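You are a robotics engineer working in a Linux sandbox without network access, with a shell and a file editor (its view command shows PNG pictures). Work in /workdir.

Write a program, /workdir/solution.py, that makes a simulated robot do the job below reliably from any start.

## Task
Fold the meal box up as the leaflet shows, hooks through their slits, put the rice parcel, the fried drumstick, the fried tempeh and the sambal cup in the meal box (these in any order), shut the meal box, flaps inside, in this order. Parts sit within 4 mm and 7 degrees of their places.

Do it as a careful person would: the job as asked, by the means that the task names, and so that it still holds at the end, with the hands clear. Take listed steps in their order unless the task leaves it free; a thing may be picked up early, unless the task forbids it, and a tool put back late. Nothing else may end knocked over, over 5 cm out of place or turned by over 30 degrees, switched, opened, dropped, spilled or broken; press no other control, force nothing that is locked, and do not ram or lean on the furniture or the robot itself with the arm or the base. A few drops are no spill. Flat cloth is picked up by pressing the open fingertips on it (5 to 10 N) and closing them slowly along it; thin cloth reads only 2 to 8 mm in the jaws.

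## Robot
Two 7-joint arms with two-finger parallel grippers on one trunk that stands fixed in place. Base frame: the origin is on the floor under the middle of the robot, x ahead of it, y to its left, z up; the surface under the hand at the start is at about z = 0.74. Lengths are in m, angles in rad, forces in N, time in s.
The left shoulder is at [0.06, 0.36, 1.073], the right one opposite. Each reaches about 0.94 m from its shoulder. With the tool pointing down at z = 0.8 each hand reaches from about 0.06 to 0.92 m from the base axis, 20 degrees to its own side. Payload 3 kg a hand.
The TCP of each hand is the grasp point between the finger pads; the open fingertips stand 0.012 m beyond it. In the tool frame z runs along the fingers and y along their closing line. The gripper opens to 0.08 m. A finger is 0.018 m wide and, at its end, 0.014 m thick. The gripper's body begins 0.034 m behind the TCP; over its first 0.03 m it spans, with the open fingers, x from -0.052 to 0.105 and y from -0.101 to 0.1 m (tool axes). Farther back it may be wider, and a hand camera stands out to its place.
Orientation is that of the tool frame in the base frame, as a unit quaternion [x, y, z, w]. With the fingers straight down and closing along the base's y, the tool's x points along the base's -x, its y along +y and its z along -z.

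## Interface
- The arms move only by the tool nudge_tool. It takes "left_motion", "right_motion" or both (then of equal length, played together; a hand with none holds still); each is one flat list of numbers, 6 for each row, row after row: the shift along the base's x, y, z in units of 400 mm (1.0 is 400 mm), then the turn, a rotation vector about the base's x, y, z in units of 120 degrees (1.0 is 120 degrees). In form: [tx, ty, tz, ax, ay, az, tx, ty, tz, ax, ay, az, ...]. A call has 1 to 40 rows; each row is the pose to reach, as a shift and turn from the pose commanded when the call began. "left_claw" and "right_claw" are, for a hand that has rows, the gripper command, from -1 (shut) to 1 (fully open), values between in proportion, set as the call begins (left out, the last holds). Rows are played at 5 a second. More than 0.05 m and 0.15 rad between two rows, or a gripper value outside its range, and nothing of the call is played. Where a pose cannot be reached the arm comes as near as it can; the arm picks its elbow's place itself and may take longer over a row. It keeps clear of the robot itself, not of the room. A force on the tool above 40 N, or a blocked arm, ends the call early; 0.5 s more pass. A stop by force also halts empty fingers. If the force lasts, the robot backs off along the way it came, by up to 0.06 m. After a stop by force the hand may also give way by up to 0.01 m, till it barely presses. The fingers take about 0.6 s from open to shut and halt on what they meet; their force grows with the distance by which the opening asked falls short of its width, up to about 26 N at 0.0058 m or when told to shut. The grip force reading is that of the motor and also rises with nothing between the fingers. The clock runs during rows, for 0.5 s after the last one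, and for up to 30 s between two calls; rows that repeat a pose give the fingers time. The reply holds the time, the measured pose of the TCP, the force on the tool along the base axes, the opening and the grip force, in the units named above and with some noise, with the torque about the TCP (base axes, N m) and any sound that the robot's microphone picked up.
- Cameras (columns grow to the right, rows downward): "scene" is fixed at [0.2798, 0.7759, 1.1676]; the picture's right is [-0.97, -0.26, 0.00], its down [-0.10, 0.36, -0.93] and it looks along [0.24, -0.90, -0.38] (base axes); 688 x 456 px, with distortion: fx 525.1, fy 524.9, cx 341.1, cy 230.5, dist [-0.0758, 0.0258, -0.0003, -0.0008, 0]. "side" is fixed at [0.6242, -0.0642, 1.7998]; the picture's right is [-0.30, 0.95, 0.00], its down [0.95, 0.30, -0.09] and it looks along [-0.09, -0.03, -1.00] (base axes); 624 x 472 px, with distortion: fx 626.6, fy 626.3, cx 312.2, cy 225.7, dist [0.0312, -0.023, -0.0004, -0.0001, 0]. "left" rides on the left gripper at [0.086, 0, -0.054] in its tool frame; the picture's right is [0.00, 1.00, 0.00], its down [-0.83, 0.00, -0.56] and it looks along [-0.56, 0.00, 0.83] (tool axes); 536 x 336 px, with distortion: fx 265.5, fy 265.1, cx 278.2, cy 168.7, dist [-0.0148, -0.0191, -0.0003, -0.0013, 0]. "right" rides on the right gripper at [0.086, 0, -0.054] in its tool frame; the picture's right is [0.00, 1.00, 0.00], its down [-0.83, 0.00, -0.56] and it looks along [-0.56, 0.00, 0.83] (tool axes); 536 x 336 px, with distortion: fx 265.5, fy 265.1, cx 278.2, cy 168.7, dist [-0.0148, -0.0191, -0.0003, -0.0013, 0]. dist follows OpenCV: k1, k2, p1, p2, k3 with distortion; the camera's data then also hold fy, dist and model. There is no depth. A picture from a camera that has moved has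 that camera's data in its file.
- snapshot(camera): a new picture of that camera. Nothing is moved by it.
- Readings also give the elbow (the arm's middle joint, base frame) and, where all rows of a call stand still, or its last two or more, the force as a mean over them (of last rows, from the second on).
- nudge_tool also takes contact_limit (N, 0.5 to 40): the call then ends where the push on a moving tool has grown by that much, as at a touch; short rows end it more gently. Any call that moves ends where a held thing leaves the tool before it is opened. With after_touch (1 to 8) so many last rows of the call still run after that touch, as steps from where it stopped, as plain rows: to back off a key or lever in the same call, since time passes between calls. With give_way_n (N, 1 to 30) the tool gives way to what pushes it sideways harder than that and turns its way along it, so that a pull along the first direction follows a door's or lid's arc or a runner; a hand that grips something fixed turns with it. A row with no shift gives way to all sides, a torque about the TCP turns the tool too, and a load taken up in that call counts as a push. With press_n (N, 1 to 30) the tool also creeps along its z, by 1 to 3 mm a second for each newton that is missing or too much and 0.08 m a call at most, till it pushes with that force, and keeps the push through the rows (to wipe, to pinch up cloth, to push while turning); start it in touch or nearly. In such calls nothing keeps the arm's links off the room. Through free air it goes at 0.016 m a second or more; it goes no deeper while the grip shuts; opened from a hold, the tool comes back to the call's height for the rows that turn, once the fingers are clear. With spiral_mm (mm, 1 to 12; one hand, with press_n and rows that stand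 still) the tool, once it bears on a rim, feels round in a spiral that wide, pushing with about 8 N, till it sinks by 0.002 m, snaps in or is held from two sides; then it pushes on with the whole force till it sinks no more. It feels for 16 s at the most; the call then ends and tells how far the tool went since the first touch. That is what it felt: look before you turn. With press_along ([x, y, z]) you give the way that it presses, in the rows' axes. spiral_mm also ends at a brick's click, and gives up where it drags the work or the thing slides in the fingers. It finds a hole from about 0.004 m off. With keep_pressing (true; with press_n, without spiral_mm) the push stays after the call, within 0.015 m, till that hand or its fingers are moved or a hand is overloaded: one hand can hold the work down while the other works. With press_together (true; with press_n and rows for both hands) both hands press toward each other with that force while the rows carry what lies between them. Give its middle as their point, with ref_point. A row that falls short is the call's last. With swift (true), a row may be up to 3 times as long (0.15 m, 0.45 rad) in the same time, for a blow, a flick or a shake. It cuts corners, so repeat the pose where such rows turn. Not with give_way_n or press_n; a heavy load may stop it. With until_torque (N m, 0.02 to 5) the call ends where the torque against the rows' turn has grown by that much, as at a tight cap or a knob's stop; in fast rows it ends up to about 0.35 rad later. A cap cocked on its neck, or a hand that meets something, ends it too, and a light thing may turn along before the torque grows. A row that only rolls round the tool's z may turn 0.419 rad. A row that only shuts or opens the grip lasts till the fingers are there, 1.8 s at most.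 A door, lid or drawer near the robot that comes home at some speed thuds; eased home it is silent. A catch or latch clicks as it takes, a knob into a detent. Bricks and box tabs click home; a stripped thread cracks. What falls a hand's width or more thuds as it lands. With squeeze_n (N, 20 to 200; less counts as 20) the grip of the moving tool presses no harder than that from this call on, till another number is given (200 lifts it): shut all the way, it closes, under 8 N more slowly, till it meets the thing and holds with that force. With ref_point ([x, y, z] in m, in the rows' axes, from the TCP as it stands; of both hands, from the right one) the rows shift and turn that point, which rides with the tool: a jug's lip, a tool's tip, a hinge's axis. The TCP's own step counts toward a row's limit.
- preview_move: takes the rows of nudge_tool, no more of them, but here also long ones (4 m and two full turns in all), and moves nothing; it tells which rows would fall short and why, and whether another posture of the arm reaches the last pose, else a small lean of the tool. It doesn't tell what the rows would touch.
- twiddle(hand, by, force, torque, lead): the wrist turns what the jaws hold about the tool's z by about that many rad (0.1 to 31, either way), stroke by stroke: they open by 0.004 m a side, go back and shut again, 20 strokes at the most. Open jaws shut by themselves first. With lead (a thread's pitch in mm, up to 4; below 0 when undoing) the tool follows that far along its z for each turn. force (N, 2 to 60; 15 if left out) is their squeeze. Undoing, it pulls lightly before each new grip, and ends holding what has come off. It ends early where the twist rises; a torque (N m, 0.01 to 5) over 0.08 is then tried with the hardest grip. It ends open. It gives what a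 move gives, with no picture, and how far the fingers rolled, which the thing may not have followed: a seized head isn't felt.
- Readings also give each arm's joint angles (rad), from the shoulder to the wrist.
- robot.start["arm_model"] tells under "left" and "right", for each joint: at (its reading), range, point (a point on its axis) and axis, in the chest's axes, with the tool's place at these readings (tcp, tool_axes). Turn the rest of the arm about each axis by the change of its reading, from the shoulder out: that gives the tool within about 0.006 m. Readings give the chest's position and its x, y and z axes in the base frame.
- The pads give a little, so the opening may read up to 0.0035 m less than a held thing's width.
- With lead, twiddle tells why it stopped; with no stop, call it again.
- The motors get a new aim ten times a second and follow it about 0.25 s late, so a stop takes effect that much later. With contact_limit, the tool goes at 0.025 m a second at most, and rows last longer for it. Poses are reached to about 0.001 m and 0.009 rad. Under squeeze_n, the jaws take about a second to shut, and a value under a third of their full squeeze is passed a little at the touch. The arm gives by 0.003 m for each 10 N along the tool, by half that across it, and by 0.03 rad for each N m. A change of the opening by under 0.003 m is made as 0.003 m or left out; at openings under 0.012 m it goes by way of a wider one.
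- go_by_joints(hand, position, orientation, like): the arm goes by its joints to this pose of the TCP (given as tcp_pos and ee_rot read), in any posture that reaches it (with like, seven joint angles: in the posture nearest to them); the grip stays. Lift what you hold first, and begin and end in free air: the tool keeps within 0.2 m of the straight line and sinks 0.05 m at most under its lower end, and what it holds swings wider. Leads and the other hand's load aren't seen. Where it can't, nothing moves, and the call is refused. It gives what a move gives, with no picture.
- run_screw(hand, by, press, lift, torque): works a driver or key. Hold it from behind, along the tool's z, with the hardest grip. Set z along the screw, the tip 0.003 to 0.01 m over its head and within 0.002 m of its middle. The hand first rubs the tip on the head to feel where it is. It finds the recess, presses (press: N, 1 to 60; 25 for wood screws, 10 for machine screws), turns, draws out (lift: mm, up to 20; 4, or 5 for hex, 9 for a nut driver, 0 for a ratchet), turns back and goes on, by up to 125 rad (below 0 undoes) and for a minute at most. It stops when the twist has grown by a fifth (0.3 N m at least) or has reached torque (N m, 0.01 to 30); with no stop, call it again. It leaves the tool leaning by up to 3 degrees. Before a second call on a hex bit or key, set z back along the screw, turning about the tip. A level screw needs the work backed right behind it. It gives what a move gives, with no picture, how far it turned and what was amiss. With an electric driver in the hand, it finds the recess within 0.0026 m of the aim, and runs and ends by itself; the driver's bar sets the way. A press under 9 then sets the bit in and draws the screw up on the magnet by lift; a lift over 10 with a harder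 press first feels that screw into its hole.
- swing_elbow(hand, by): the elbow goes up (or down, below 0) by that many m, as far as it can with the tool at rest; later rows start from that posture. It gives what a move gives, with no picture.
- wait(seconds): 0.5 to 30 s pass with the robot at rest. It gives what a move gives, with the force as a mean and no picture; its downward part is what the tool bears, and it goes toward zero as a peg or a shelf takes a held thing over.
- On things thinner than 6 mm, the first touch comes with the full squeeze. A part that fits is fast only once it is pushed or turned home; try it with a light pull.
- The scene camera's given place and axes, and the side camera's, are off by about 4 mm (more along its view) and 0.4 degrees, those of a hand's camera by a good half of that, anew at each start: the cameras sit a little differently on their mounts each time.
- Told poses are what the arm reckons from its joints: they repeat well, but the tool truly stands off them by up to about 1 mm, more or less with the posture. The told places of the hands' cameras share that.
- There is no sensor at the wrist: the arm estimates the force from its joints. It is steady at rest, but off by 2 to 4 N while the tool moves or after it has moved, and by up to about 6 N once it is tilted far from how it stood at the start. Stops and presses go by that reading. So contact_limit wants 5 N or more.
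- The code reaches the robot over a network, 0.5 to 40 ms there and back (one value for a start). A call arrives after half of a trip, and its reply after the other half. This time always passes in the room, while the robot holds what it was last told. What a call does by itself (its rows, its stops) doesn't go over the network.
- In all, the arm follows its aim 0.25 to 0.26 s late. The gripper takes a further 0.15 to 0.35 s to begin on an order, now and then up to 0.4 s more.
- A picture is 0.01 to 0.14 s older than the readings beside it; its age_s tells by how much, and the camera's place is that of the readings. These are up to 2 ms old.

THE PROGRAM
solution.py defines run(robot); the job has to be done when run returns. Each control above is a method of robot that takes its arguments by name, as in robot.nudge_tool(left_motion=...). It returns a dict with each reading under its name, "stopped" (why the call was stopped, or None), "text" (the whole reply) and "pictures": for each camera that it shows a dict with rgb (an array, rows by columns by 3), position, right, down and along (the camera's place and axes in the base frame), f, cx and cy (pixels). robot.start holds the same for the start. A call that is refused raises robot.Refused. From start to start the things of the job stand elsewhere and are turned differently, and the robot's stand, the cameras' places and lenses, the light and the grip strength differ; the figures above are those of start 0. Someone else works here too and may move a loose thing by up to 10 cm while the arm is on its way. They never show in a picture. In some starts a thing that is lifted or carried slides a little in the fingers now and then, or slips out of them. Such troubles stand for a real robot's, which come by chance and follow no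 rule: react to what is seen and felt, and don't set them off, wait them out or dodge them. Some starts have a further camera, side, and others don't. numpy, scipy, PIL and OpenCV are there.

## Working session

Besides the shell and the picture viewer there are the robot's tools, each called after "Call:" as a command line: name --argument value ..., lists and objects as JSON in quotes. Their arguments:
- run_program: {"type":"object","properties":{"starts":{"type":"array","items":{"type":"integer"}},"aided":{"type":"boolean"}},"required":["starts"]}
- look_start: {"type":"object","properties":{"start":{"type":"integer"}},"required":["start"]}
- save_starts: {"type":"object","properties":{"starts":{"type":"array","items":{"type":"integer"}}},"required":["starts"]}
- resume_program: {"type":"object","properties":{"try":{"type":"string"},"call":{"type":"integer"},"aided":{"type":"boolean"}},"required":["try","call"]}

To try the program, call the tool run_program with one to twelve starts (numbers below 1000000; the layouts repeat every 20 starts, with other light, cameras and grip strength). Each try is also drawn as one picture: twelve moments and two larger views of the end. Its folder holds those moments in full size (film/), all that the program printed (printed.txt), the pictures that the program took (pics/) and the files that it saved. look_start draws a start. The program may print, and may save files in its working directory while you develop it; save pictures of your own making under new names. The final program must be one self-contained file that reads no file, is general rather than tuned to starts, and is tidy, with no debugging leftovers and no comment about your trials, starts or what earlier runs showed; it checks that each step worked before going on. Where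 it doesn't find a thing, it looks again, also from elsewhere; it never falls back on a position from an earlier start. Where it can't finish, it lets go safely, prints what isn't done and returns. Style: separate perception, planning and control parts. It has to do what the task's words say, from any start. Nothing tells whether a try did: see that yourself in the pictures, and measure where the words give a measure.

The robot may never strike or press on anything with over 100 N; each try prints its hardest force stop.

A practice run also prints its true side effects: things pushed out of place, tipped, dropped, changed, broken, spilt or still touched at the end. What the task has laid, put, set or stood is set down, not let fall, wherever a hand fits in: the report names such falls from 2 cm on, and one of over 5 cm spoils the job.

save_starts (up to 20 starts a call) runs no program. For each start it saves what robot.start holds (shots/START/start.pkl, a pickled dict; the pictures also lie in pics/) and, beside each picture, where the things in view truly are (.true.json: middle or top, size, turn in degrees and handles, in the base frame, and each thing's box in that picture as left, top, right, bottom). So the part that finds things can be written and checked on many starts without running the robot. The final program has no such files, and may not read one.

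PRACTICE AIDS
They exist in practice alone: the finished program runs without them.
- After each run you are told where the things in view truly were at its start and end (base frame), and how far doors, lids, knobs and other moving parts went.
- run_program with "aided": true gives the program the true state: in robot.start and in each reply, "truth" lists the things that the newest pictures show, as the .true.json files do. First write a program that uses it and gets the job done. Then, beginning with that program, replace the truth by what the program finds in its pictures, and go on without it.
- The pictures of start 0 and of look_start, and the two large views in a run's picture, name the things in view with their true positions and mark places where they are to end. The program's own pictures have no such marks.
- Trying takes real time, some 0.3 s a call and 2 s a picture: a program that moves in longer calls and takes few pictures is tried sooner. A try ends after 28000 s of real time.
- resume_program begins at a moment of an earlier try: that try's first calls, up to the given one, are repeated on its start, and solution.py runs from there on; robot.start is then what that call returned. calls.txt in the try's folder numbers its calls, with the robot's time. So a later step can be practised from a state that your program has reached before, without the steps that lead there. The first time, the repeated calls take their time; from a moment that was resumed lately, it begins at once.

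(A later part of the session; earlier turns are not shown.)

```bash
cd /workdir && dev/S 12 | cut -c1-150
```

```text
18:36
# 059_start141
   24 END 825.6 LID=90.7 TF=86.5 RW=90.8 RWG=96.8 BW=89.1 BRT=90.3 BRH=94.3 FRT=89.8 FRH=94 LW=90.9 LWG=97 FW=89.1 B
   worst [(2.0, '19'), (1.8, '89'), (1.8, '21'), (1.7, '93')] amin (0.51, '79')
# 059_start142
   5 == 5 fold the front right hook RETRY 217.4
   24 END 877.3 LID=90.3 TF=87.7 RW=90.9 RWG=96.8 BW=89.3 BRT=90.3 BRH=94.2 FRT=89.8 FRH=94.2 LW=91.2 LWG=97.6 FW=89
   worst [(2.8, '89'), (2.8, '87'), (2.8, '84'), (2.7, '60')] amin (0.47, '82')
# 059_start143
   13 SETBACK the wall slipped off the fingers
   13 == 13 hook in the four corners RETRY 440.1
   22 == 22 crease the tuck flap RETRY 807.4
   24 END 868.7 LID=90.2 TF=86.8 RW=90.5 RWG=97.1 BW=89.1 BRT=90.3 BRH=94 FRT=89.8 FRH=94.3 LW=89.6 LWG=96.6 FW=89 B
   worst [(3.3, '80'), (3.0, '109'), (2.9, '67'), (2.7, '56')] amin (0.49, '89')
# 059_start145
   2 SETBACK the box is not to be seen
   2 == 2 calibrate the cameras RETRY 127.3
   3 == 3 fold up the left wall RETRY 212.9
   5 == 5 fold the front right hook RETRY 280.3
   10 == 10 fold the back left hook RETRY 401.4
   10 SETBACK a move was stopped in row 9 (left hand): the force on the tool passed its limit at 40 N (the readings 
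   10 == 10 fold the back left hook RETRY 442.5
   10 == 10 fold the back left hook RETRY 475.1
   10 END 509.4 LID=-0.2 TF=-0 RW=90.7 RWG=1.1 BW=0 BRT=0 BRH=0.4 FRT=-0 FRH=94.4 LW=91.7 LWG=36.7 FW=0.2 BLT=62.5 B
   worst [(4.3, '42'), (3.2, '39'), (3.0, '47'), (3.0, '38')] amin (0.52, '42')
# 059_start146
   24 END 861.8 LID=90 TF=87 RW=90.9 RWG=97.1 BW=89 BRT=90.3 BRH=93.3 FRT=89.8 FRH=94 LW=89.6 LWG=96.6 FW=89 BLT=89.
   worst [(2.3, '55'), (2.3, '53'), (2.3, '51'), (2.2, '57')] amin (0.48, '84')
# 059_start148
   9 == 9 fold the front left hook RETRY 289.4
   24 END 870.3 LID=89.6 TF=88.2 RW=91.2 RWG=97 BW=89.2 BRT=90.4 BRH=93.7 FRT=89.8 FRH=93.9 LW=91.1 LWG=97 FW=89.7 B
   worst [(2.1, '52'), (2.1, '31'), (2.0, '58'), (2.0, '54')] amin (0.5, '85')
# 059_start152
   10 == 10 fold the back left hook RETRY 282.9
   24 END 849.6 LID=89.9 TF=87.4 RW=89.7 RWG=97 BW=90 BRT=89.7 BRH=94.7 FRT=89.5 FRH=84.1 LW=90.9 LWG=96.9 FW=88.3 B
   worst [(2.1, '49'), (1.9, '74'), (1.9, '71'), (1.9, '60')] amin (0.37, '83')
# 059_start154
   24 END 880.3 LID=90.6 TF=86.5 RW=91.2 RWG=98.5 BW=89.1 BRT=90.4 BRH=94 FRT=89.9 FRH=94.2 LW=89.6 LWG=96.7 FW=89.1
   worst [(2.5, '86'), (2.1, '79'), (2.1, '57'), (2.1, '51')] amin (0.47, '79')
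# 059_start155
   1 SETBACK the box is not to be seen
   1 SETBACK the box is not to be seen
   2 SETBACK the box is not to be seen
   2 == 2 calibrate the cameras RETRY 173.0
   2 SETBACK the box is not to be seen
   2 == 2 calibrate the cameras RETRY 229.7
   2 SETBACK the box is not to be seen
   2 == 2 calibrate the cameras RETRY 285.7
   2 SETBACK the box is not to be seen
   2 END 349.6 LID=-0.4 TF=-0 RW=0 RWG=0 BW=-0.3 BRT=0 BRH=-0 FRT=0 FRH=-0 LW=0 LWG=0.1 FW=0.1 BLT=0.1 BLH=-0 FLT=0
   worst [] amin (9, 0)
# 059_start156
   8 SETBACK a move was stopped in row 5 (right hand): the force on the tool passed its limit at 40 N (the readings
   8 == 8 bend the back right tab RETRY 264.2
   24 END 900.7 LID=91.1 TF=85.9 RW=90.5 RWG=96.4 BW=89 BRT=90.3 BRH=94.2 FRT=89.8 FRH=94 LW=89.6 LWG=96.7 FW=88.9 B
   worst [(2.4, '68'), (2.3, '72'), (2.3, '70'), (2.3, '104')] amin (0.52, '66')
# 059_start157
   2 SETBACK the box is not to be seen
   2 == 2 calibrate the cameras RETRY 92.5
   2 SETBACK the box is not to be seen
   2 == 2 calibrate the cameras RETRY 116.5
   24 END 927.8 LID=90.5 TF=86.2 RW=91.1 RWG=97 BW=89.3 BRT=90.4 BRH=90.4 FRT=89.9 FRH=86.3 LW=91.2 LWG=99 FW=88.4 B
   worst [(2.9, '59'), (2.6, '65'), (2.6, '61'), (2.5, '63')] amin (0.42, '92')
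# 059_start158
   24 END 848.0 LID=90.9 TF=86.3 RW=90.8 RWG=96.7 BW=89.1 BRT=90.3 BRH=94.3 FRT=89.8 FRH=94.2 LW=90.7 LWG=96.7 FW=89
   worst [(2.3, '48'), (2.0, '85'), (2.0, '54'), (2.0, '52')] amin (0.48, '83')
```

```bash
cd /workdir && ls && wc -l dev/*.py
```

```text
dev
dev_057
pics
runs
shots
solution.py
start0
tmp
    38 dev/clear.py
   119 dev/ctl.py
    86 dev/dbg.py
    30 dev/fake.py
   166 dev/geo.py
   722 dev/job.py
    28 dev/kin.py
    81 dev/ksim.py
    24 dev/mk.py
   319 dev/plan.py
   421 dev/see.py
     2 dev/sub.py
    23 dev/util.py
    37 dev/vt.py
    40 dev/x1.py
    15 dev/x10.py
     6 dev/x11.py
    11 dev/x2.py
    33 dev/x3.py
     7 dev/x4.py
     8 dev/x5.py
    20 dev/x6.py
    13 dev/x7.py
    31 dev/x8.py
    13 dev/x9.py
  2293 total
```

```bash
cd /workdir && cat dev/job.py
```

```text
class Bench:
    """The arms and the hands' cameras, and what they have shown of the table and the box."""

    def __init__(self, robot):
        self.robot, self.arms = robot, Arms(robot)
        self.mounts = {hand: Pose() for hand in HANDS}
        self.table = None
        self.box = Box(flat_pose(600, 0, TABLE, 0), dict.fromkeys(PANELS, 0))
        self.doubts = {}
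        self.holder = None

    def side_of(self, hand):
        return hand if self.box.frame.yaw > 0 else -hand

    def nearer_hand(self):
        return LEFT if self.box.frame.p[1] > 0 else RIGHT

    def is_at(self, place, distance, angle):
        offset = place.inverse() @ self.box.frame
        return np.linalg.norm(offset.p) < distance and abs(offset.yaw) < angle

    def believe(self, box):
        self.box, self.arms.frame = box, box.frame

    def expect(self, angles):
        self.believe(self.box.folded(angles))

    def view(self, hand):
        name = HANDS[hand]
        if not self.arms.still:
            self.arms.wait(0.5)
        reply = self.robot.snapshot(camera=name)
        parts = [self.arms.measured(each).apply(part)
                 for each in HANDS for part in hand_blocks(self.arms.gap(each), whole=each != hand)]
        trace_view(self, hand, reply, parts)  #DEV
        return View(hand, reply["pictures"][name], self.mounts, parts)

    def look(self, *hands, within=np.inf, **search):
        """See where the box is, and settle the doubts about its creases."""
        views, before = [self.view(hand) for hand in hands], self.box.frame
        box = locate_box(views, self.box, self.doubts, **search)
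        trace_look(self, views, box, self.doubts)  #DEV
        if not box:
            raise Setback("the box is not to be seen")
        self.believe(box)
        self.doubts = {}
        if not self.is_at(before, within, within):
            raise Setback("the box has moved")
        return views

    def over(self, hand, pose, height=110):
        """Waypoints that take a hand up, across and down to pose."""
        return [self.arms.aim(hand).lifted_to(height), pose.lifted_to(height), pose.at(150)]

    def send_off(self, goals, height, gaps=None):
        if self.holder and self.holder[0] in goals:
            self.holder = None
        self.arms.move({hand: [self.arms.aim(hand).lifted_to(height), goal] for hand, goal in goals.items()}, gaps)
        for hand in goals:
            self.settle(hand)

    def settle(self, hand, wide=False):
        self.arms.settle(hand, elbow_spread(hand, self.box.frame, wide))

    def withdraw(self, *hands):
        """Take hands to where they see the box from their own sides."""
        height = 200 if self.box.angles["wall", BACK] < 20 else 260
        self.send_off({hand: lookout(self.side_of(hand), height) for hand in hands}, height - 90)

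    def inspect(self, *hands):
        self.withdraw(*hands)
        if len(hands) == 2:
            self.doubts |= {tab: (35, 90) for tab in TABS if self.box.angles[tab] > 72}
        self.look(*hands)

    def go_high(self, *hands, vantage=VANTAGES[0]):
        """Take hands to where they overlook the whole table."""
        self.send_off({hand: self.arms.frame.inverse() @ survey_pose(hand, vantage) for hand in hands}, 260)

    def survey(self):
        """Search the whole table for the box, from one vantage after another."""
        for vantage in VANTAGES:
            with suppress(Setback):
                self.go_high(*HANDS, vantage=vantage)
                self.arms.move({hand: [] for hand in HANDS}, dict.fromkeys(HANDS, 80))
                return self.look(*HANDS, reach=320, swing=180)
        raise Setback("the box is nowhere to be seen")

    def let_go(self):
        """Loosen any grip, and draw each hand out along its fingers and up."""
        self.holder = None
        for hand in 2 * list(HANDS):
            with suppress(Setback):
                if self.arms.pose(hand).p[2] < 220:
                    self.arms.go(hand, gap=max(20, self.arms.gap(hand) + 6))
                    out = self.arms.pose(hand) @ Pose((0, 0, -50), speed=80)
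                    self.arms.go(hand, out, out.lifted_to(260))

    def recover(self):
        """After a setback: untangle the arms, and see afresh where the box is and how it stands."""
        for hand in HANDS:
            with suppress(Setback):
                self.arms.go_by_joints(hand, survey_pose(hand, VANTAGES[0]), EASY_POSTURE)
        doubts = self.doubts
        if self.box.angles["wall", BACK] > 75:
            doubts = self.doubts = {"lid": (-30, 50), "tuck": (-30, 60)} | doubts
        self.survey()
        if doubts:
            self.doubts = doubts
            self.inspect(*HANDS)


class Task:
    """One thing to be achieved: what it is, what to do for it, and how to tell that it is done."""

    def __init__(self, aim, act, is_done, tries=4):
        self.aim, self.act, self.is_done, self.tries = aim, act, is_done, tries

    def achieve(self, bench):
        shaken = False
        for attempt in range(self.tries + 1):
            try:
                if shaken:
                    bench.recover()
                    shaken = False
                if self.is_done():
                    return True
                if attempt < self.tries:
                    trace_task(self, bench, attempt)  #DEV
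                    self.act()
            except Setback as setback:
                print(f"Setback in trying to {self.aim}: {setback}")
                log('SETBACK', setback)  #DEV
                bench.let_go()
                shaken = True
        return False


class Stage:
    """A part of the job."""

    def __init__(self, bench):
        self.bench, self.arms = bench, bench.arms

    def angle(self, name):
        return self.bench.box.angles[name]

    def folding(self, aim, name, least, act, *arguments):
        return Task(aim, partial(act, *arguments), lambda: self.angle(name) > least)

    def hooking(self, aim, act):
        return Task(aim, act, lambda: not self.open_corners(), 10)

    def open_corners(self):
        return [tab[1:] for tab in TABS if self.angle(tab) < 72]

    def squeeze_corner(self):
        """On the upright box: press a tab home while the other hand presses on the tab opposite."""
        hand, end = self.open_corners()[0]

        def both(deeper, speed):
            self.arms.move({each: [upright_tab_pose(self.bench.side_of(each), end, deeper).at(speed)] for each in HANDS})
        hand = self.bench.side_of(hand)
        self.bench.inspect(*HANDS)
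        self.bench.doubts = dict.fromkeys(TABS, (35, 90))
        self.arms.move({each: self.bench.over(each, upright_tab_pose(self.bench.side_of(each), end, -42)) for each in HANDS},
                       dict.fromkeys(HANDS, 20))
        self.arms.go(-hand, upright_tab_pose(self.bench.side_of(-hand), end, -1).at(40))
        both(0, 30)
        st(self.arms, 'squeeze 0', 1, -1)  #DEV
        both(4, 10)
        st(self.arms, 'squeeze 4', 1, -1)  #DEV
        both(-42, 60)
        st(self.arms, 'off')  #DEV
        self.bench.expect({("tab", side, end): 90 for side in HANDS})
        self.bench.inspect(*HANDS)


class Folder(Stage):
    """Folds the flat blank up into an open box."""

    def __init__(self, bench):
        super().__init__(bench)
        self.place = None
        self.calibrated = False
        self.rise = dict.fromkeys(HANDS, 0.5)

    def tasks(self):
        yield Task("find the blank and the table's edge", self.find_blank, lambda: self.place)
        yield Task("slide the blank to the table's edge", self.slide, lambda: self.bench.is_at(self.place, 9, 4), 9)
        yield Task("calibrate the cameras", self.calibrate, lambda: self.calibrated)
        for hand, word in HANDS.items():
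            yield self.folding(f"fold up the {word} wall", ("side", hand), 86, self.fold_side, hand)
        for hand, word in reversed(HANDS.items()):
            for end, which in ENDS.items():
                yield self.folding(f"fold the {which} {word} hook", ("hook", hand, end), 70, self.fold_hook, hand, end)
            yield self.folding(f"crease the {word} wing", ("wing", hand), 20, self.crease_wing, hand)
            yield self.folding(f"bend the back {word} tab", ("tab", hand, BACK), 45, self.bend_back_tab, hand)
        yield self.hooking("hook in the four corners", self.lock_corner)
        yield Task("turn the box round", partial(turn_box, self.bench), partial(is_turned, self.bench))

    def find_blank(self):
        table = Table(self.bench.survey())
        if table.edge:
            self.bench.table, self.place = table, folding_place(table)
            log('goal', table.edge, self.place.p)  #DEV

    def slide(self):
        """Press on the blank with the open fingers and take it along, slowly, lest it chatter."""
        hand, press, path = plan_slide(self.bench.table, self.bench.box, self.place)
        if len(path) < 2:
            raise Setback("the blank is out of reach")
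        self.arms.go(hand, press.shifted(z=150), gap=80)
        self.bench.look(hand, within=15)
        self.arms.go(hand, press.shifted(z=14).at(150), press.at(12))
        self.arms.go(hand, *[(self.arms.frame.inverse() @ place @ press).at(11) for place in path[1:]])
        self.bench.believe(Box(path[-1], self.bench.box.angles))
        self.bench.go_high(hand)
        self.bench.look(*HANDS)

    def calibrate(self):
        """Find how the cameras truly sit on the hands, from how the blank appears in them."""
        views = []
        for hand in HANDS:
            for pose in calibration_poses(hand):
                self.arms.go(hand, pose)
                views += self.bench.look(hand, within=15)
            self.bench.send_off({hand: lookout(hand, out=300)}, 200)
        for _ in range(2):
            self.bench.believe(fit_box(views, self.bench.box, mounts=self.bench.mounts))
        trace_look(self.bench, views, self.bench.box, None)  #DEV
        self.calibrated = agreement(views, self.bench.box) > 0.5

    def hold(self, hand, y, wide=False):
        """Pin the blank to the table with the open fingers of one hand."""
        if not self.bench.is_at(self.place, 30, 12):
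            self.bench.go_high(*HANDS)
            self.slide()
        if self.bench.holder == (hand, y, wide):
            return
        self.bench.withdraw(-hand)
        pose = holding_pose(hand, y)
        self.arms.go(hand, *self.bench.over(hand, pose.lifted_to(85), 85), gap=80)
        self.bench.settle(hand, wide)
        self.arms.go(hand, pose.shifted(z=14).at(150), pose.at(10))
        self.bench.holder = hand, y, wide
        self.bench.look(-hand, within=10)

    def feel_card(self, hand, crease):
        """Touch the card near its edge, to learn how much higher the table is than the arm reckons."""
        out = crease.length - 5
        self.arms.go(hand, *self.bench.over(hand, crease.edge(out, 5), 40), crease.edge(out, 0).at(8), gap=0)
        self.rise[hand] = self.arms.pose(hand).p[2] - crease.edge(out, CARD).p[2]
        self.arms.go(hand, crease.edge(out, 3.5).at(30), crease.edge(out + 9, 3.5).at(50))

    def catch_edge(self, hand, crease):
        """Press the fingers against a panel's cut edge; returns how far from the crease they met it, if they did."""
        start, end = crease.length + 4, crease.length - 4
        up = aim = self.rise[hand] + 0.4
        for _ in range(4):
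            self.arms.go(hand, crease.edge(start, up + 2).at(100), crease.edge(start, up).at(5),
                         crease.edge(start - 3, aim).at(8), crease.edge(end, aim).at(8))
            offset = self.arms.pose(hand).p - crease.edge(0, up).p
            met = offset @ crease.frame.R[:, 0]
            st(self.arms, f'caught up {up:.1f} aim {aim:.1f} du {met - crease.length:.1f}', hand)  #DEV
            if offset[2] < 0.45 and met > end + 1:
                return met
            aim -= np.clip(offset[2], 0.2, 0.8)
        return None

    def prise(self, hand, crease, angle):
        """Lift a flat panel by friction on its cut edge."""
        met = self.catch_edge(hand, crease)
        if not met:
            raise Setback("the fingers do not catch the edge of the card")
        radius, up = met - 3.5, self.rise[hand] + 0.4
        self.arms.go(hand, *[crease.edge(radius * cos(a), radius * sin(a) + up).at(25) for a in steps(0, angle, 7)[1:]])
        st(self.arms, 'prised', hand)  #DEV

    def loosen_wall(self, hand, crease):
        """Bend a wall up so that it springs back to where a finger fits under it."""
        self.feel_card(hand, crease)
        self.prise(hand, crease, 42)
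        if np.linalg.norm(self.arms.pose(hand).p - self.arms.aim(hand).p) < 1.8:
            raise Setback("the wall slipped off the fingers")
        self.arms.go(hand, crease.edge(64, 36).at(100))

    def fold_side(self, hand):
        """Fold a side wall almost flat onto the floor, so that it springs back to upright."""
        name = "side", hand
        crease = Crease(name, 0)
        self.hold(-hand, 40)
        self.bench.doubts = {name: (0, 120)}
        if self.angle(name) < 12:
            self.loosen_wall(hand, crease)
        else:
            self.arms.go(hand, crease.edge(64, 36), gap=0)
        onward = [crease.on_face(46, a).at(100) for a in (105, 120, 135, 150, 160, 164, 167, 168)]
        self.arms.go(hand, *crease.sweep(90), *onward)
        st(self.arms, 'top', hand)  #DEV
        self.arms.wait(0.8)
        self.arms.go(hand, *[crease.on_face(46, a).at(100) for a in (150, 130, 110, 90, 75)], crease.edge(14, 75))
        self.bench.expect({name: 91})
        self.bench.inspect(hand)

    def fold_hook(self, hand, end):
        """Roll a hook right over onto its tab, so that it springs back to square."""
        name = "hook", hand, end
        crease = Crease(name, 76 * end, 18)
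        self.hold(-hand, 0, wide=True)
        self.bench.doubts = {name: (0, 50)}
        if self.angle(name) < 25:
            self.feel_card(hand, crease)
        else:
            self.arms.go(hand, *self.bench.over(hand, crease.edge(16, 4), 40), gap=0)
        shift = (self.catch_edge(hand, crease) or crease.length) - crease.length
        rise = self.rise[hand]
        way = [crease.edge(8 * cos(a) + shift, 8 * sin(a) + rise).at(10) for a in (15, 30, 45, 60)]
        way += [crease.edge(8 * cos(a) + shift, 8 * sin(a) + rise + 1, 18 * (180 - a) / 120).at(12)
                for a in (75, 90, 105, 120, 135, 150, 160, 168, 176)]
        self.arms.go(hand, *way)
        st(self.arms, 'hook', hand)  #DEV
        self.arms.wait(1)
        self.arms.go(hand, crease.edge(-6, 25, 0).at(60))
        self.bench.expect({name: 90})
        self.bench.inspect(hand)

    def crease_wing(self, hand):
        """Start the fold of a wing of the lid, which hangs over the table's edge."""
        name = "wing", hand
        self.hold(-hand, 56, wide=True)
        crease = wing_crease(self.bench.table, self.bench.box.frame, hand)
        self.bench.doubts = {name: (0, 60)}
< truncated lines 335-419 >
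...(hand, self.arms.aim(hand).shifted(35 * hand).at(100), lookout(hand))
        self.tip(-hand, 0)
        self.arms.go(-hand, gap=20)
        self.arms.go(-hand, grip.shifted(y=-15, z=30).at(100), grip.shifted(-80 * hand, -15, 60), lookout(-hand))
        self.bench.inspect(*HANDS)


def is_turned(bench):
    return bench.is_at(packing_place(bench.table, bench.box.frame), 35, 10)


def turn_box(bench):
    """Take the box by a side wall and set it with its lid away, so that the forearms need not pass over that."""
    arms, frame = bench.arms, bench.box.frame
    goal = packing_place(bench.table, frame)
    hand = bench.nearer_hand()
    swing = wrap(goal.yaw - frame.yaw - 90 * hand) + 90 * hand
    grip = Pose((87.5 * bench.side_of(hand), -18, 59), hand_axes(-90))
    bench.go_high(-hand)
    arms.go(hand, grip.shifted(80 * bench.side_of(hand), -15, 100), grip.shifted(z=30), grip.at(80), gap=20)
    arms.pinch(hand)
    shift = frame.inverse().apply(goal.p)
    way = [flat_pose(*shift[:2] * t, 2, swing * t) @ grip for t in steps(0, 1, 8 / max(abs(swing), 40))]
    arms.go(hand, *way, way[-1].shifted(z=-2))
    bench.believe(Box(goal, bench.box.angles))
    arms.go(hand, gap=20)
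    arms.go(hand, grip.shifted(z=30).at(100), grip.shifted(0, -20, 60), Pose((-200 * hand, -40, 160), grip.R))
    bench.inspect(*HANDS)


class Packer(Stage):
    """Puts the foods in the open box."""

    def __init__(self, bench):
        super().__init__(bench)
        self.packed = {}

    def tasks(self):
        for food in SPOTS:
            yield Task(f"put the {food.name} in the box", partial(self.pack, food), partial(self.packed.get, food), 5)

    def pack(self, food):
        if not is_turned(self.bench):
            turn_box(self.bench)
        hand, grip = self.approach(food)
        asked = self.grasp(hand, food, grip)
        try:
            self.put_in(hand, food, asked)
        except Setback as setback:
            print(f"Setback in carrying the {food.name}: {setback}")
            log('SETBACK', setback)  #DEV
            if self.holds(hand, asked) and food not in self.packed:
                self.put_back(hand, food, grip)
        self.take_stock(hand, food)
        for each, azimuth in SHOVES:
            if each in self.packed and CUP not in self.packed:
                self.shove(hand, each, azimuth)

    def search(self, food):
        """Look over the table for a food, from one vantage after another."""
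        around_box = (MAP_X[:, None] > self.bench.table.edge) & ~cells_near(self.bench.box.frame.p, 100)
        for vantage in VANTAGES:
            self.bench.go_high(*HANDS, vantage=vantage)
            ratings = {}
            for view in self.bench.look(*HANDS):
                ratings |= FoodFinder(view, food).find(around_box & cells_near((60, 360 * view.hand), 800))
            if ratings:
                return best_rated(ratings)
        raise Setback(f"the {food.name} is nowhere to be seen")

    def approach(self, food):
        """Come down over a food, looking again on the way; returns the hand and its grip in the base frame."""
        pose = self.search(food)
        hand = LEFT if pose.p[1] > self.bench.box.frame.p[1] else RIGHT
        self.bench.send_off({-hand: lookout(self.bench.side_of(-hand), out=200)}, 260)
        grip, height, travel = plan_grip(hand, food, pose), 150, 230
        for _ in range(6):
            hover = self.arms.frame.inverse() @ grip.shifted(z=height)
            self.arms.go(hand, *self.bench.over(hand, hover, travel), gap=80)
            if height > 100:
                self.bench.settle(hand)
            pose = best_rated(FoodFinder(self.bench.view(hand), food).find(cells_near(pose.p, 140)))
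            if not pose:
                break
            before, grip = grip, plan_grip(hand, food, pose)
            still = np.linalg.norm(grip.p - before.p) < height / 10
            if still and height < 100:
                return hand, grip
            height, travel = (60, 0) if still else (150, 150)
        raise Setback(f"the {food.name} is not where it was seen")

    def holds(self, hand, asked):
        return self.arms.gap(hand) > asked + 0.6

    def grasp(self, hand, food, grip):
        """Close gently on a food; returns the opening that was asked for, which the food keeps the fingers from."""
        grip = self.arms.frame.inverse() @ grip
        self.arms.go(hand, grip.shifted(z=50), grip.shifted(z=26).at(100), gap=food.width + 22)
        self.arms.go(hand, grip.at(25), contact_limit=7)
        if self.arms.pose(hand).p[2] > grip.p[2] + 3:
            raise Setback("the fingers have come down on something")
        for asked in food.width - vec(4.5, 7.5, 10.5):
            self.arms.go(hand, gap=asked)
            log('grasp', asked, self.arms.gap(hand), self.arms.read(hand, 'grasp_force'))  #DEV
            if self.holds(hand, asked + 0.6):
                return asked
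        raise Setback(f"the fingers have missed the {food.name}")

    def put_in(self, hand, food, asked):
        held = food_grip(food).inverse()
        spot = Packing(food, self.packed).spot(held)
        ahead = spot.shifted(y=-18, z=78)
        beside = ahead.shifted(230 * self.bench.side_of(hand) - ahead.p[0])
        self.arms.go(hand, self.arms.aim(hand).shifted(z=40).at(100), beside, ahead, carrying=True)
        self.bench.look(-hand, within=20)
        log('spot', spot.p, round(spot.yaw + 90), 'held', ferr(food, self.arms.measured(hand) @ held))  #DEV
        self.arms.go(hand, ahead, spot.shifted(z=66).at(80), carrying=True)
        self.arms.go(hand, spot.at(25), contact_limit=7, carrying=True)
        st(self.arms, f'down {self.arms.pose(hand).p[2] - spot.p[2]:.1f} gap {self.arms.gap(hand):.1f}', hand)  #DEV
        if not self.holds(hand, asked):
            raise Setback("it has slipped out")
        if self.arms.pose(hand).p[2] > spot.p[2] + 14:
            raise Setback("something is in its way")
        self.arms.go(hand, gap=food.width + 5)
        self.packed[food] = spot @ held
        self.arms.go(hand, spot.shifted(z=60).at(80))

    def over_lid(self, hand, pose):
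        return [self.arms.aim(hand).shifted(y=-15).lifted_to(240), pose.lifted_to(240), pose.at(150)]

    def put_back(self, hand, food, grip):
        grip = self.arms.frame.inverse() @ grip
        self.arms.go(hand, *self.over_lid(hand, grip.shifted(z=15)))
        self.arms.go(hand, grip.at(25), contact_limit=7)
        self.arms.go(hand, gap=food.width + 15)

    def shove(self, hand, food, azimuth):
        """Push a food aside with the shut fingers, to make room for the next."""
        way = Packing(food, self.packed).shove(self.packed[food], azimuth)
        log('shove', azimuth, way and [p.p[:2] for p in way])  #DEV
        if not way:
            return
        start, touch, end = way
        self.arms.go(hand, self.arms.aim(hand).shifted(y=-35), start.shifted(0, -18, 80), start.shifted(z=57).at(80), gap=0)
        self.arms.go(hand, start.shifted(z=22).at(80))
        self.arms.go(hand, start.at(25), end.at(20), contact_limit=7)
        st(self.arms, 'shoved', hand)  #DEV
        direction = vec(cos(azimuth), sin(azimuth), 0)
        reached = self.arms.aim(hand)
        self.packed[food] = self.packed[food].shifted(*direction * max((reached.p - touch.p) @ direction, 0))
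        clear = reached.shifted(*-3 * direction)
        self.arms.go(hand, clear, clear.shifted(z=57).at(80))
        self.take_stock(hand, food)

    def take_stock(self, hand, newest):
        """Look into the box from above, to see what lies where."""
        pose = Pose((0, 10, 185), hand_axes(-90, -12))
        self.arms.go(hand, *self.over_lid(hand, pose), gap=80)
        view, _ = self.bench.look(hand, -hand)
        frame = self.bench.box.frame
        cells = frame.inverse().apply(np.stack(np.broadcast_arrays(MAP_X[:, None], MAP_Y, TABLE), axis=-1))
        inside = (np.abs(cells[..., 0]) < 76) & (np.abs(cells[..., 1]) < 46)
        for food in {**self.packed, newest: None}:
            if food in self.packed:
                allowed = inside & cells_near(frame.apply(self.packed[food].p), 20)
            else:
                allowed = inside & ~np.any([cells_near(frame.apply(each.p), 35) for each in self.packed.values()], axis=0)
            seen = best_rated(FoodFinder(view, food).find(allowed))
            if seen:
                self.packed[food] = frame.inverse() @ seen
        trace_stock(self)  #DEV


class Closer(Stage):
    """Shuts the lid with its three flaps inside."""

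    def tasks(self):
        yield from self.preparations()
        yield Task("shut the lid with its flaps inside", self.shut, self.is_shut, 8)

    def preparations(self):
        yield self.hooking("hook in any corner that has come loose", self.squeeze_corner)
        for hand, word in HANDS.items():
            yield self.folding(f"fold in the {word} wing", ("wing", -hand), 70, self.fold_wing, hand)
        yield self.folding("crease the tuck flap", "tuck", 22, self.crease_tuck_flap)
        yield self.folding("bend the lid forward", "lid", 25, self.bend_lid)

    def lid(self):
        """How far the lid leans forward of upright."""
        return self.angle(("wall", BACK)) + self.angle("lid") - 90

    def are_in(self, *flaps):
        return all(self.angle(flap) > 70 for flap in flaps)

    def is_shut(self):
        return self.lid() > 87.5 and self.are_in("tuck", *WINGS) and not self.open_corners()

    def take_lid(self, hand):
        """Pinch the tuck flap and hold the lid upright by it."""
        if not is_turned(self.bench) and self.lid() < 10:
            turn_box(self.bench)
        self.bench.doubts = {"lid": (-10, 20)}
        self.bench.inspect(*HANDS)
        way = [tuck_grip_pose(-hand, lid, self.angle("tuck")).at(100) for lid in steps(self.lid(), 0, 8)]
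        self.arms.go(hand, way[0] @ Pose((0, 0, -50)), way[0], gap=30)
        self.arms.pinch(hand)
        self.bench.doubts = {"lid": (-10, 30), "tuck": (-10, 60)}
        self.arms.go(hand, *way)

    def fold_wing(self, hand):
        """Pinch a wing almost flat against the lid, so that it springs back to just past square."""
        way = [wing_pose(-hand, *stage) for stage in
               ((-45, 4), (-22, 4), (-16, 4), (-11, 10), (-4, 13), (2, 13.5), (12, 13.5), (17, 10))]
        self.take_lid(-hand)
        self.bench.doubts[("wing", -hand)] = 20, 100
        self.arms.go(hand, way[0], gap=0)
        self.arms.go(hand, way[1].at(25), gap=16)
        st(self.arms, 'by wing', hand, -hand)  #DEV
        self.arms.go(hand, *[pose.at(20) for pose in way[2:-1]])
        st(self.arms, f'slot {self.arms.gap(hand):.1f}', hand, -hand)  #DEV
        self.arms.go(hand, way[-1].at(15), gap=0)
        self.arms.wait(1.3)
        st(self.arms, f'hem {self.arms.gap(hand):.1f} {self.arms.read(hand, "grasp_force")}', hand, -hand)  #DEV
        self.arms.go(hand, gap=56)
        st(self.arms, 'open', hand, -hand)  #DEV
        self.arms.go(hand, way[0].at(100))
        self.arms.go(-hand, gap=30)
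        self.arms.go(-hand, self.arms.aim(-hand).shifted(z=50))
        self.bench.expect({("wing", -hand): 93})
        self.bench.inspect(*HANDS)

    def crease_tuck_flap(self):
        """Pinch the flap and roll it forward, with the farther hand, whose wrist has more room for that."""
        hand = -self.bench.nearer_hand()
        self.take_lid(hand)
        self.arms.go(hand, *[tuck_grip_pose(-hand, 0, a) for a in steps(self.angle("tuck"), 90, 8)])
        st(self.arms, 'rolled', hand)  #DEV
        self.arms.go(hand, *[tuck_grip_pose(-hand, 0, a) for a in steps(82, 40, 8)])
        self.arms.go(hand, gap=30)
        self.arms.go(hand, self.arms.aim(hand) @ Pose((0, 0, -45)), lookout(-hand))
        self.bench.expect({"tuck": 35})
        self.bench.inspect(*HANDS)

    def bend_lid(self):
        """Push the lid well forward, so that it springs back to where a hand fits in behind the box."""
        way = [lid_push_pose(-LEFT, lid).at(70) for lid in steps(-6, 66, 7)]
        self.bench.withdraw(*HANDS)
        self.bench.doubts = {"lid": (0, 50), "tuck": (15, 60)}
        self.arms.go(LEFT, way[0].shifted(z=65), *way, gap=0)
        st(self.arms, 'lid bent', LEFT)  #DEV
        self.arms.go(LEFT, *[pose.at(150) for pose in way[:3:-1]], way[4].shifted(z=65), lookout(-LEFT))
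        self.bench.expect({"lid": 32})
        self.bench.inspect(*HANDS)

    def shut(self):
        """Take up the shutting from wherever the lid and its flaps stand."""
        hand = -self.bench.nearer_hand()
        for task in self.preparations():
            if not task.is_done():
                return task.act()
        self.bench.doubts = {"lid": (20, 95), "tuck": (-20, 45)}
        if self.lid() < 78 or not self.are_in("tuck"):
            self.tuck_in(hand)
        else:
            self.arms.go(hand, *self.bench.over(hand, tucking_pose(-hand, 70, self.lid() - 8, -68, 64), 165), gap=70)
        self.steer(hand, 70, (85, -68, 61), (88, -68, 60.5), (90.3, -68, 60), speed=10)
        self.bench.expect(dict.fromkeys(("lid", "tuck"), 90))
        self.bench.inspect(*HANDS)

    def steer(self, hand, gap, *stages, speed=30):
        self.arms.go(hand, *[tucking_pose(-hand, gap, *stage).at(speed) for stage in stages], gap=gap)
        st(self.arms, f'tuck {vec(*stages[-1])} {self.arms.gap(hand):.1f}', hand)  #DEV

    def tuck_in(self, hand):
        """The front finger steers the flap in as the rear one lowers the lid; the other hand backs the box."""
        behind, stages = backing_pose(hand, 14), plan_tuck(self.angle("tuck"))
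        round_box = [behind.shifted(190 * hand, 0, 130), behind.shifted(150 * hand, 0, 40)]
        first = tucking_pose(-hand, 56, *stages[0])
        way = [first.shifted(*lid_point(lid, 0, 98, 0) - lid_point(62, 0, 98, 0)).at(70)
               for lid in steps(min(self.lid(), 62) - 10, 62, 7)]
        self.arms.go(hand, *self.bench.over(hand, way[0], 225), *way, gap=56)
        st(self.arms, 'on lid', hand)  #DEV
        self.arms.go(-hand, *round_box, behind, backing_pose(hand, 0).at(30), gap=80)
        st(self.arms, 'backed', -hand)  #DEV
        self.steer(hand, 56, *stages)
        if np.linalg.norm(self.arms.pose(hand).p - self.arms.aim(hand).p) > 7:
            raise Setback("the tuck flap has jammed")
        self.steer(hand, 56, (70, -49.5, 66), (75, -53.5, 63), (78, -55, 62.5), (82, -57, 62))
        self.steer(hand, 70, (82, -68, 61), speed=20)
        self.arms.go(-hand, behind.at(60), *reversed(round_box))


def run(robot):
    bench = Bench(robot)
    tasks = [task for stage in (Folder, Packer, Closer) for task in stage(bench).tasks()]
    tasks = trace_start(bench, tasks)  #DEV
    while tasks and tasks[0].achieve(bench):
        tasks.pop(0)
    if tasks:
        bench.let_go()
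        print("Not done:", "; ".join(task.aim for task in tasks))
    else:
        print("The meal box is folded, filled and shut.")
    trace_end(bench)  #DEV
```

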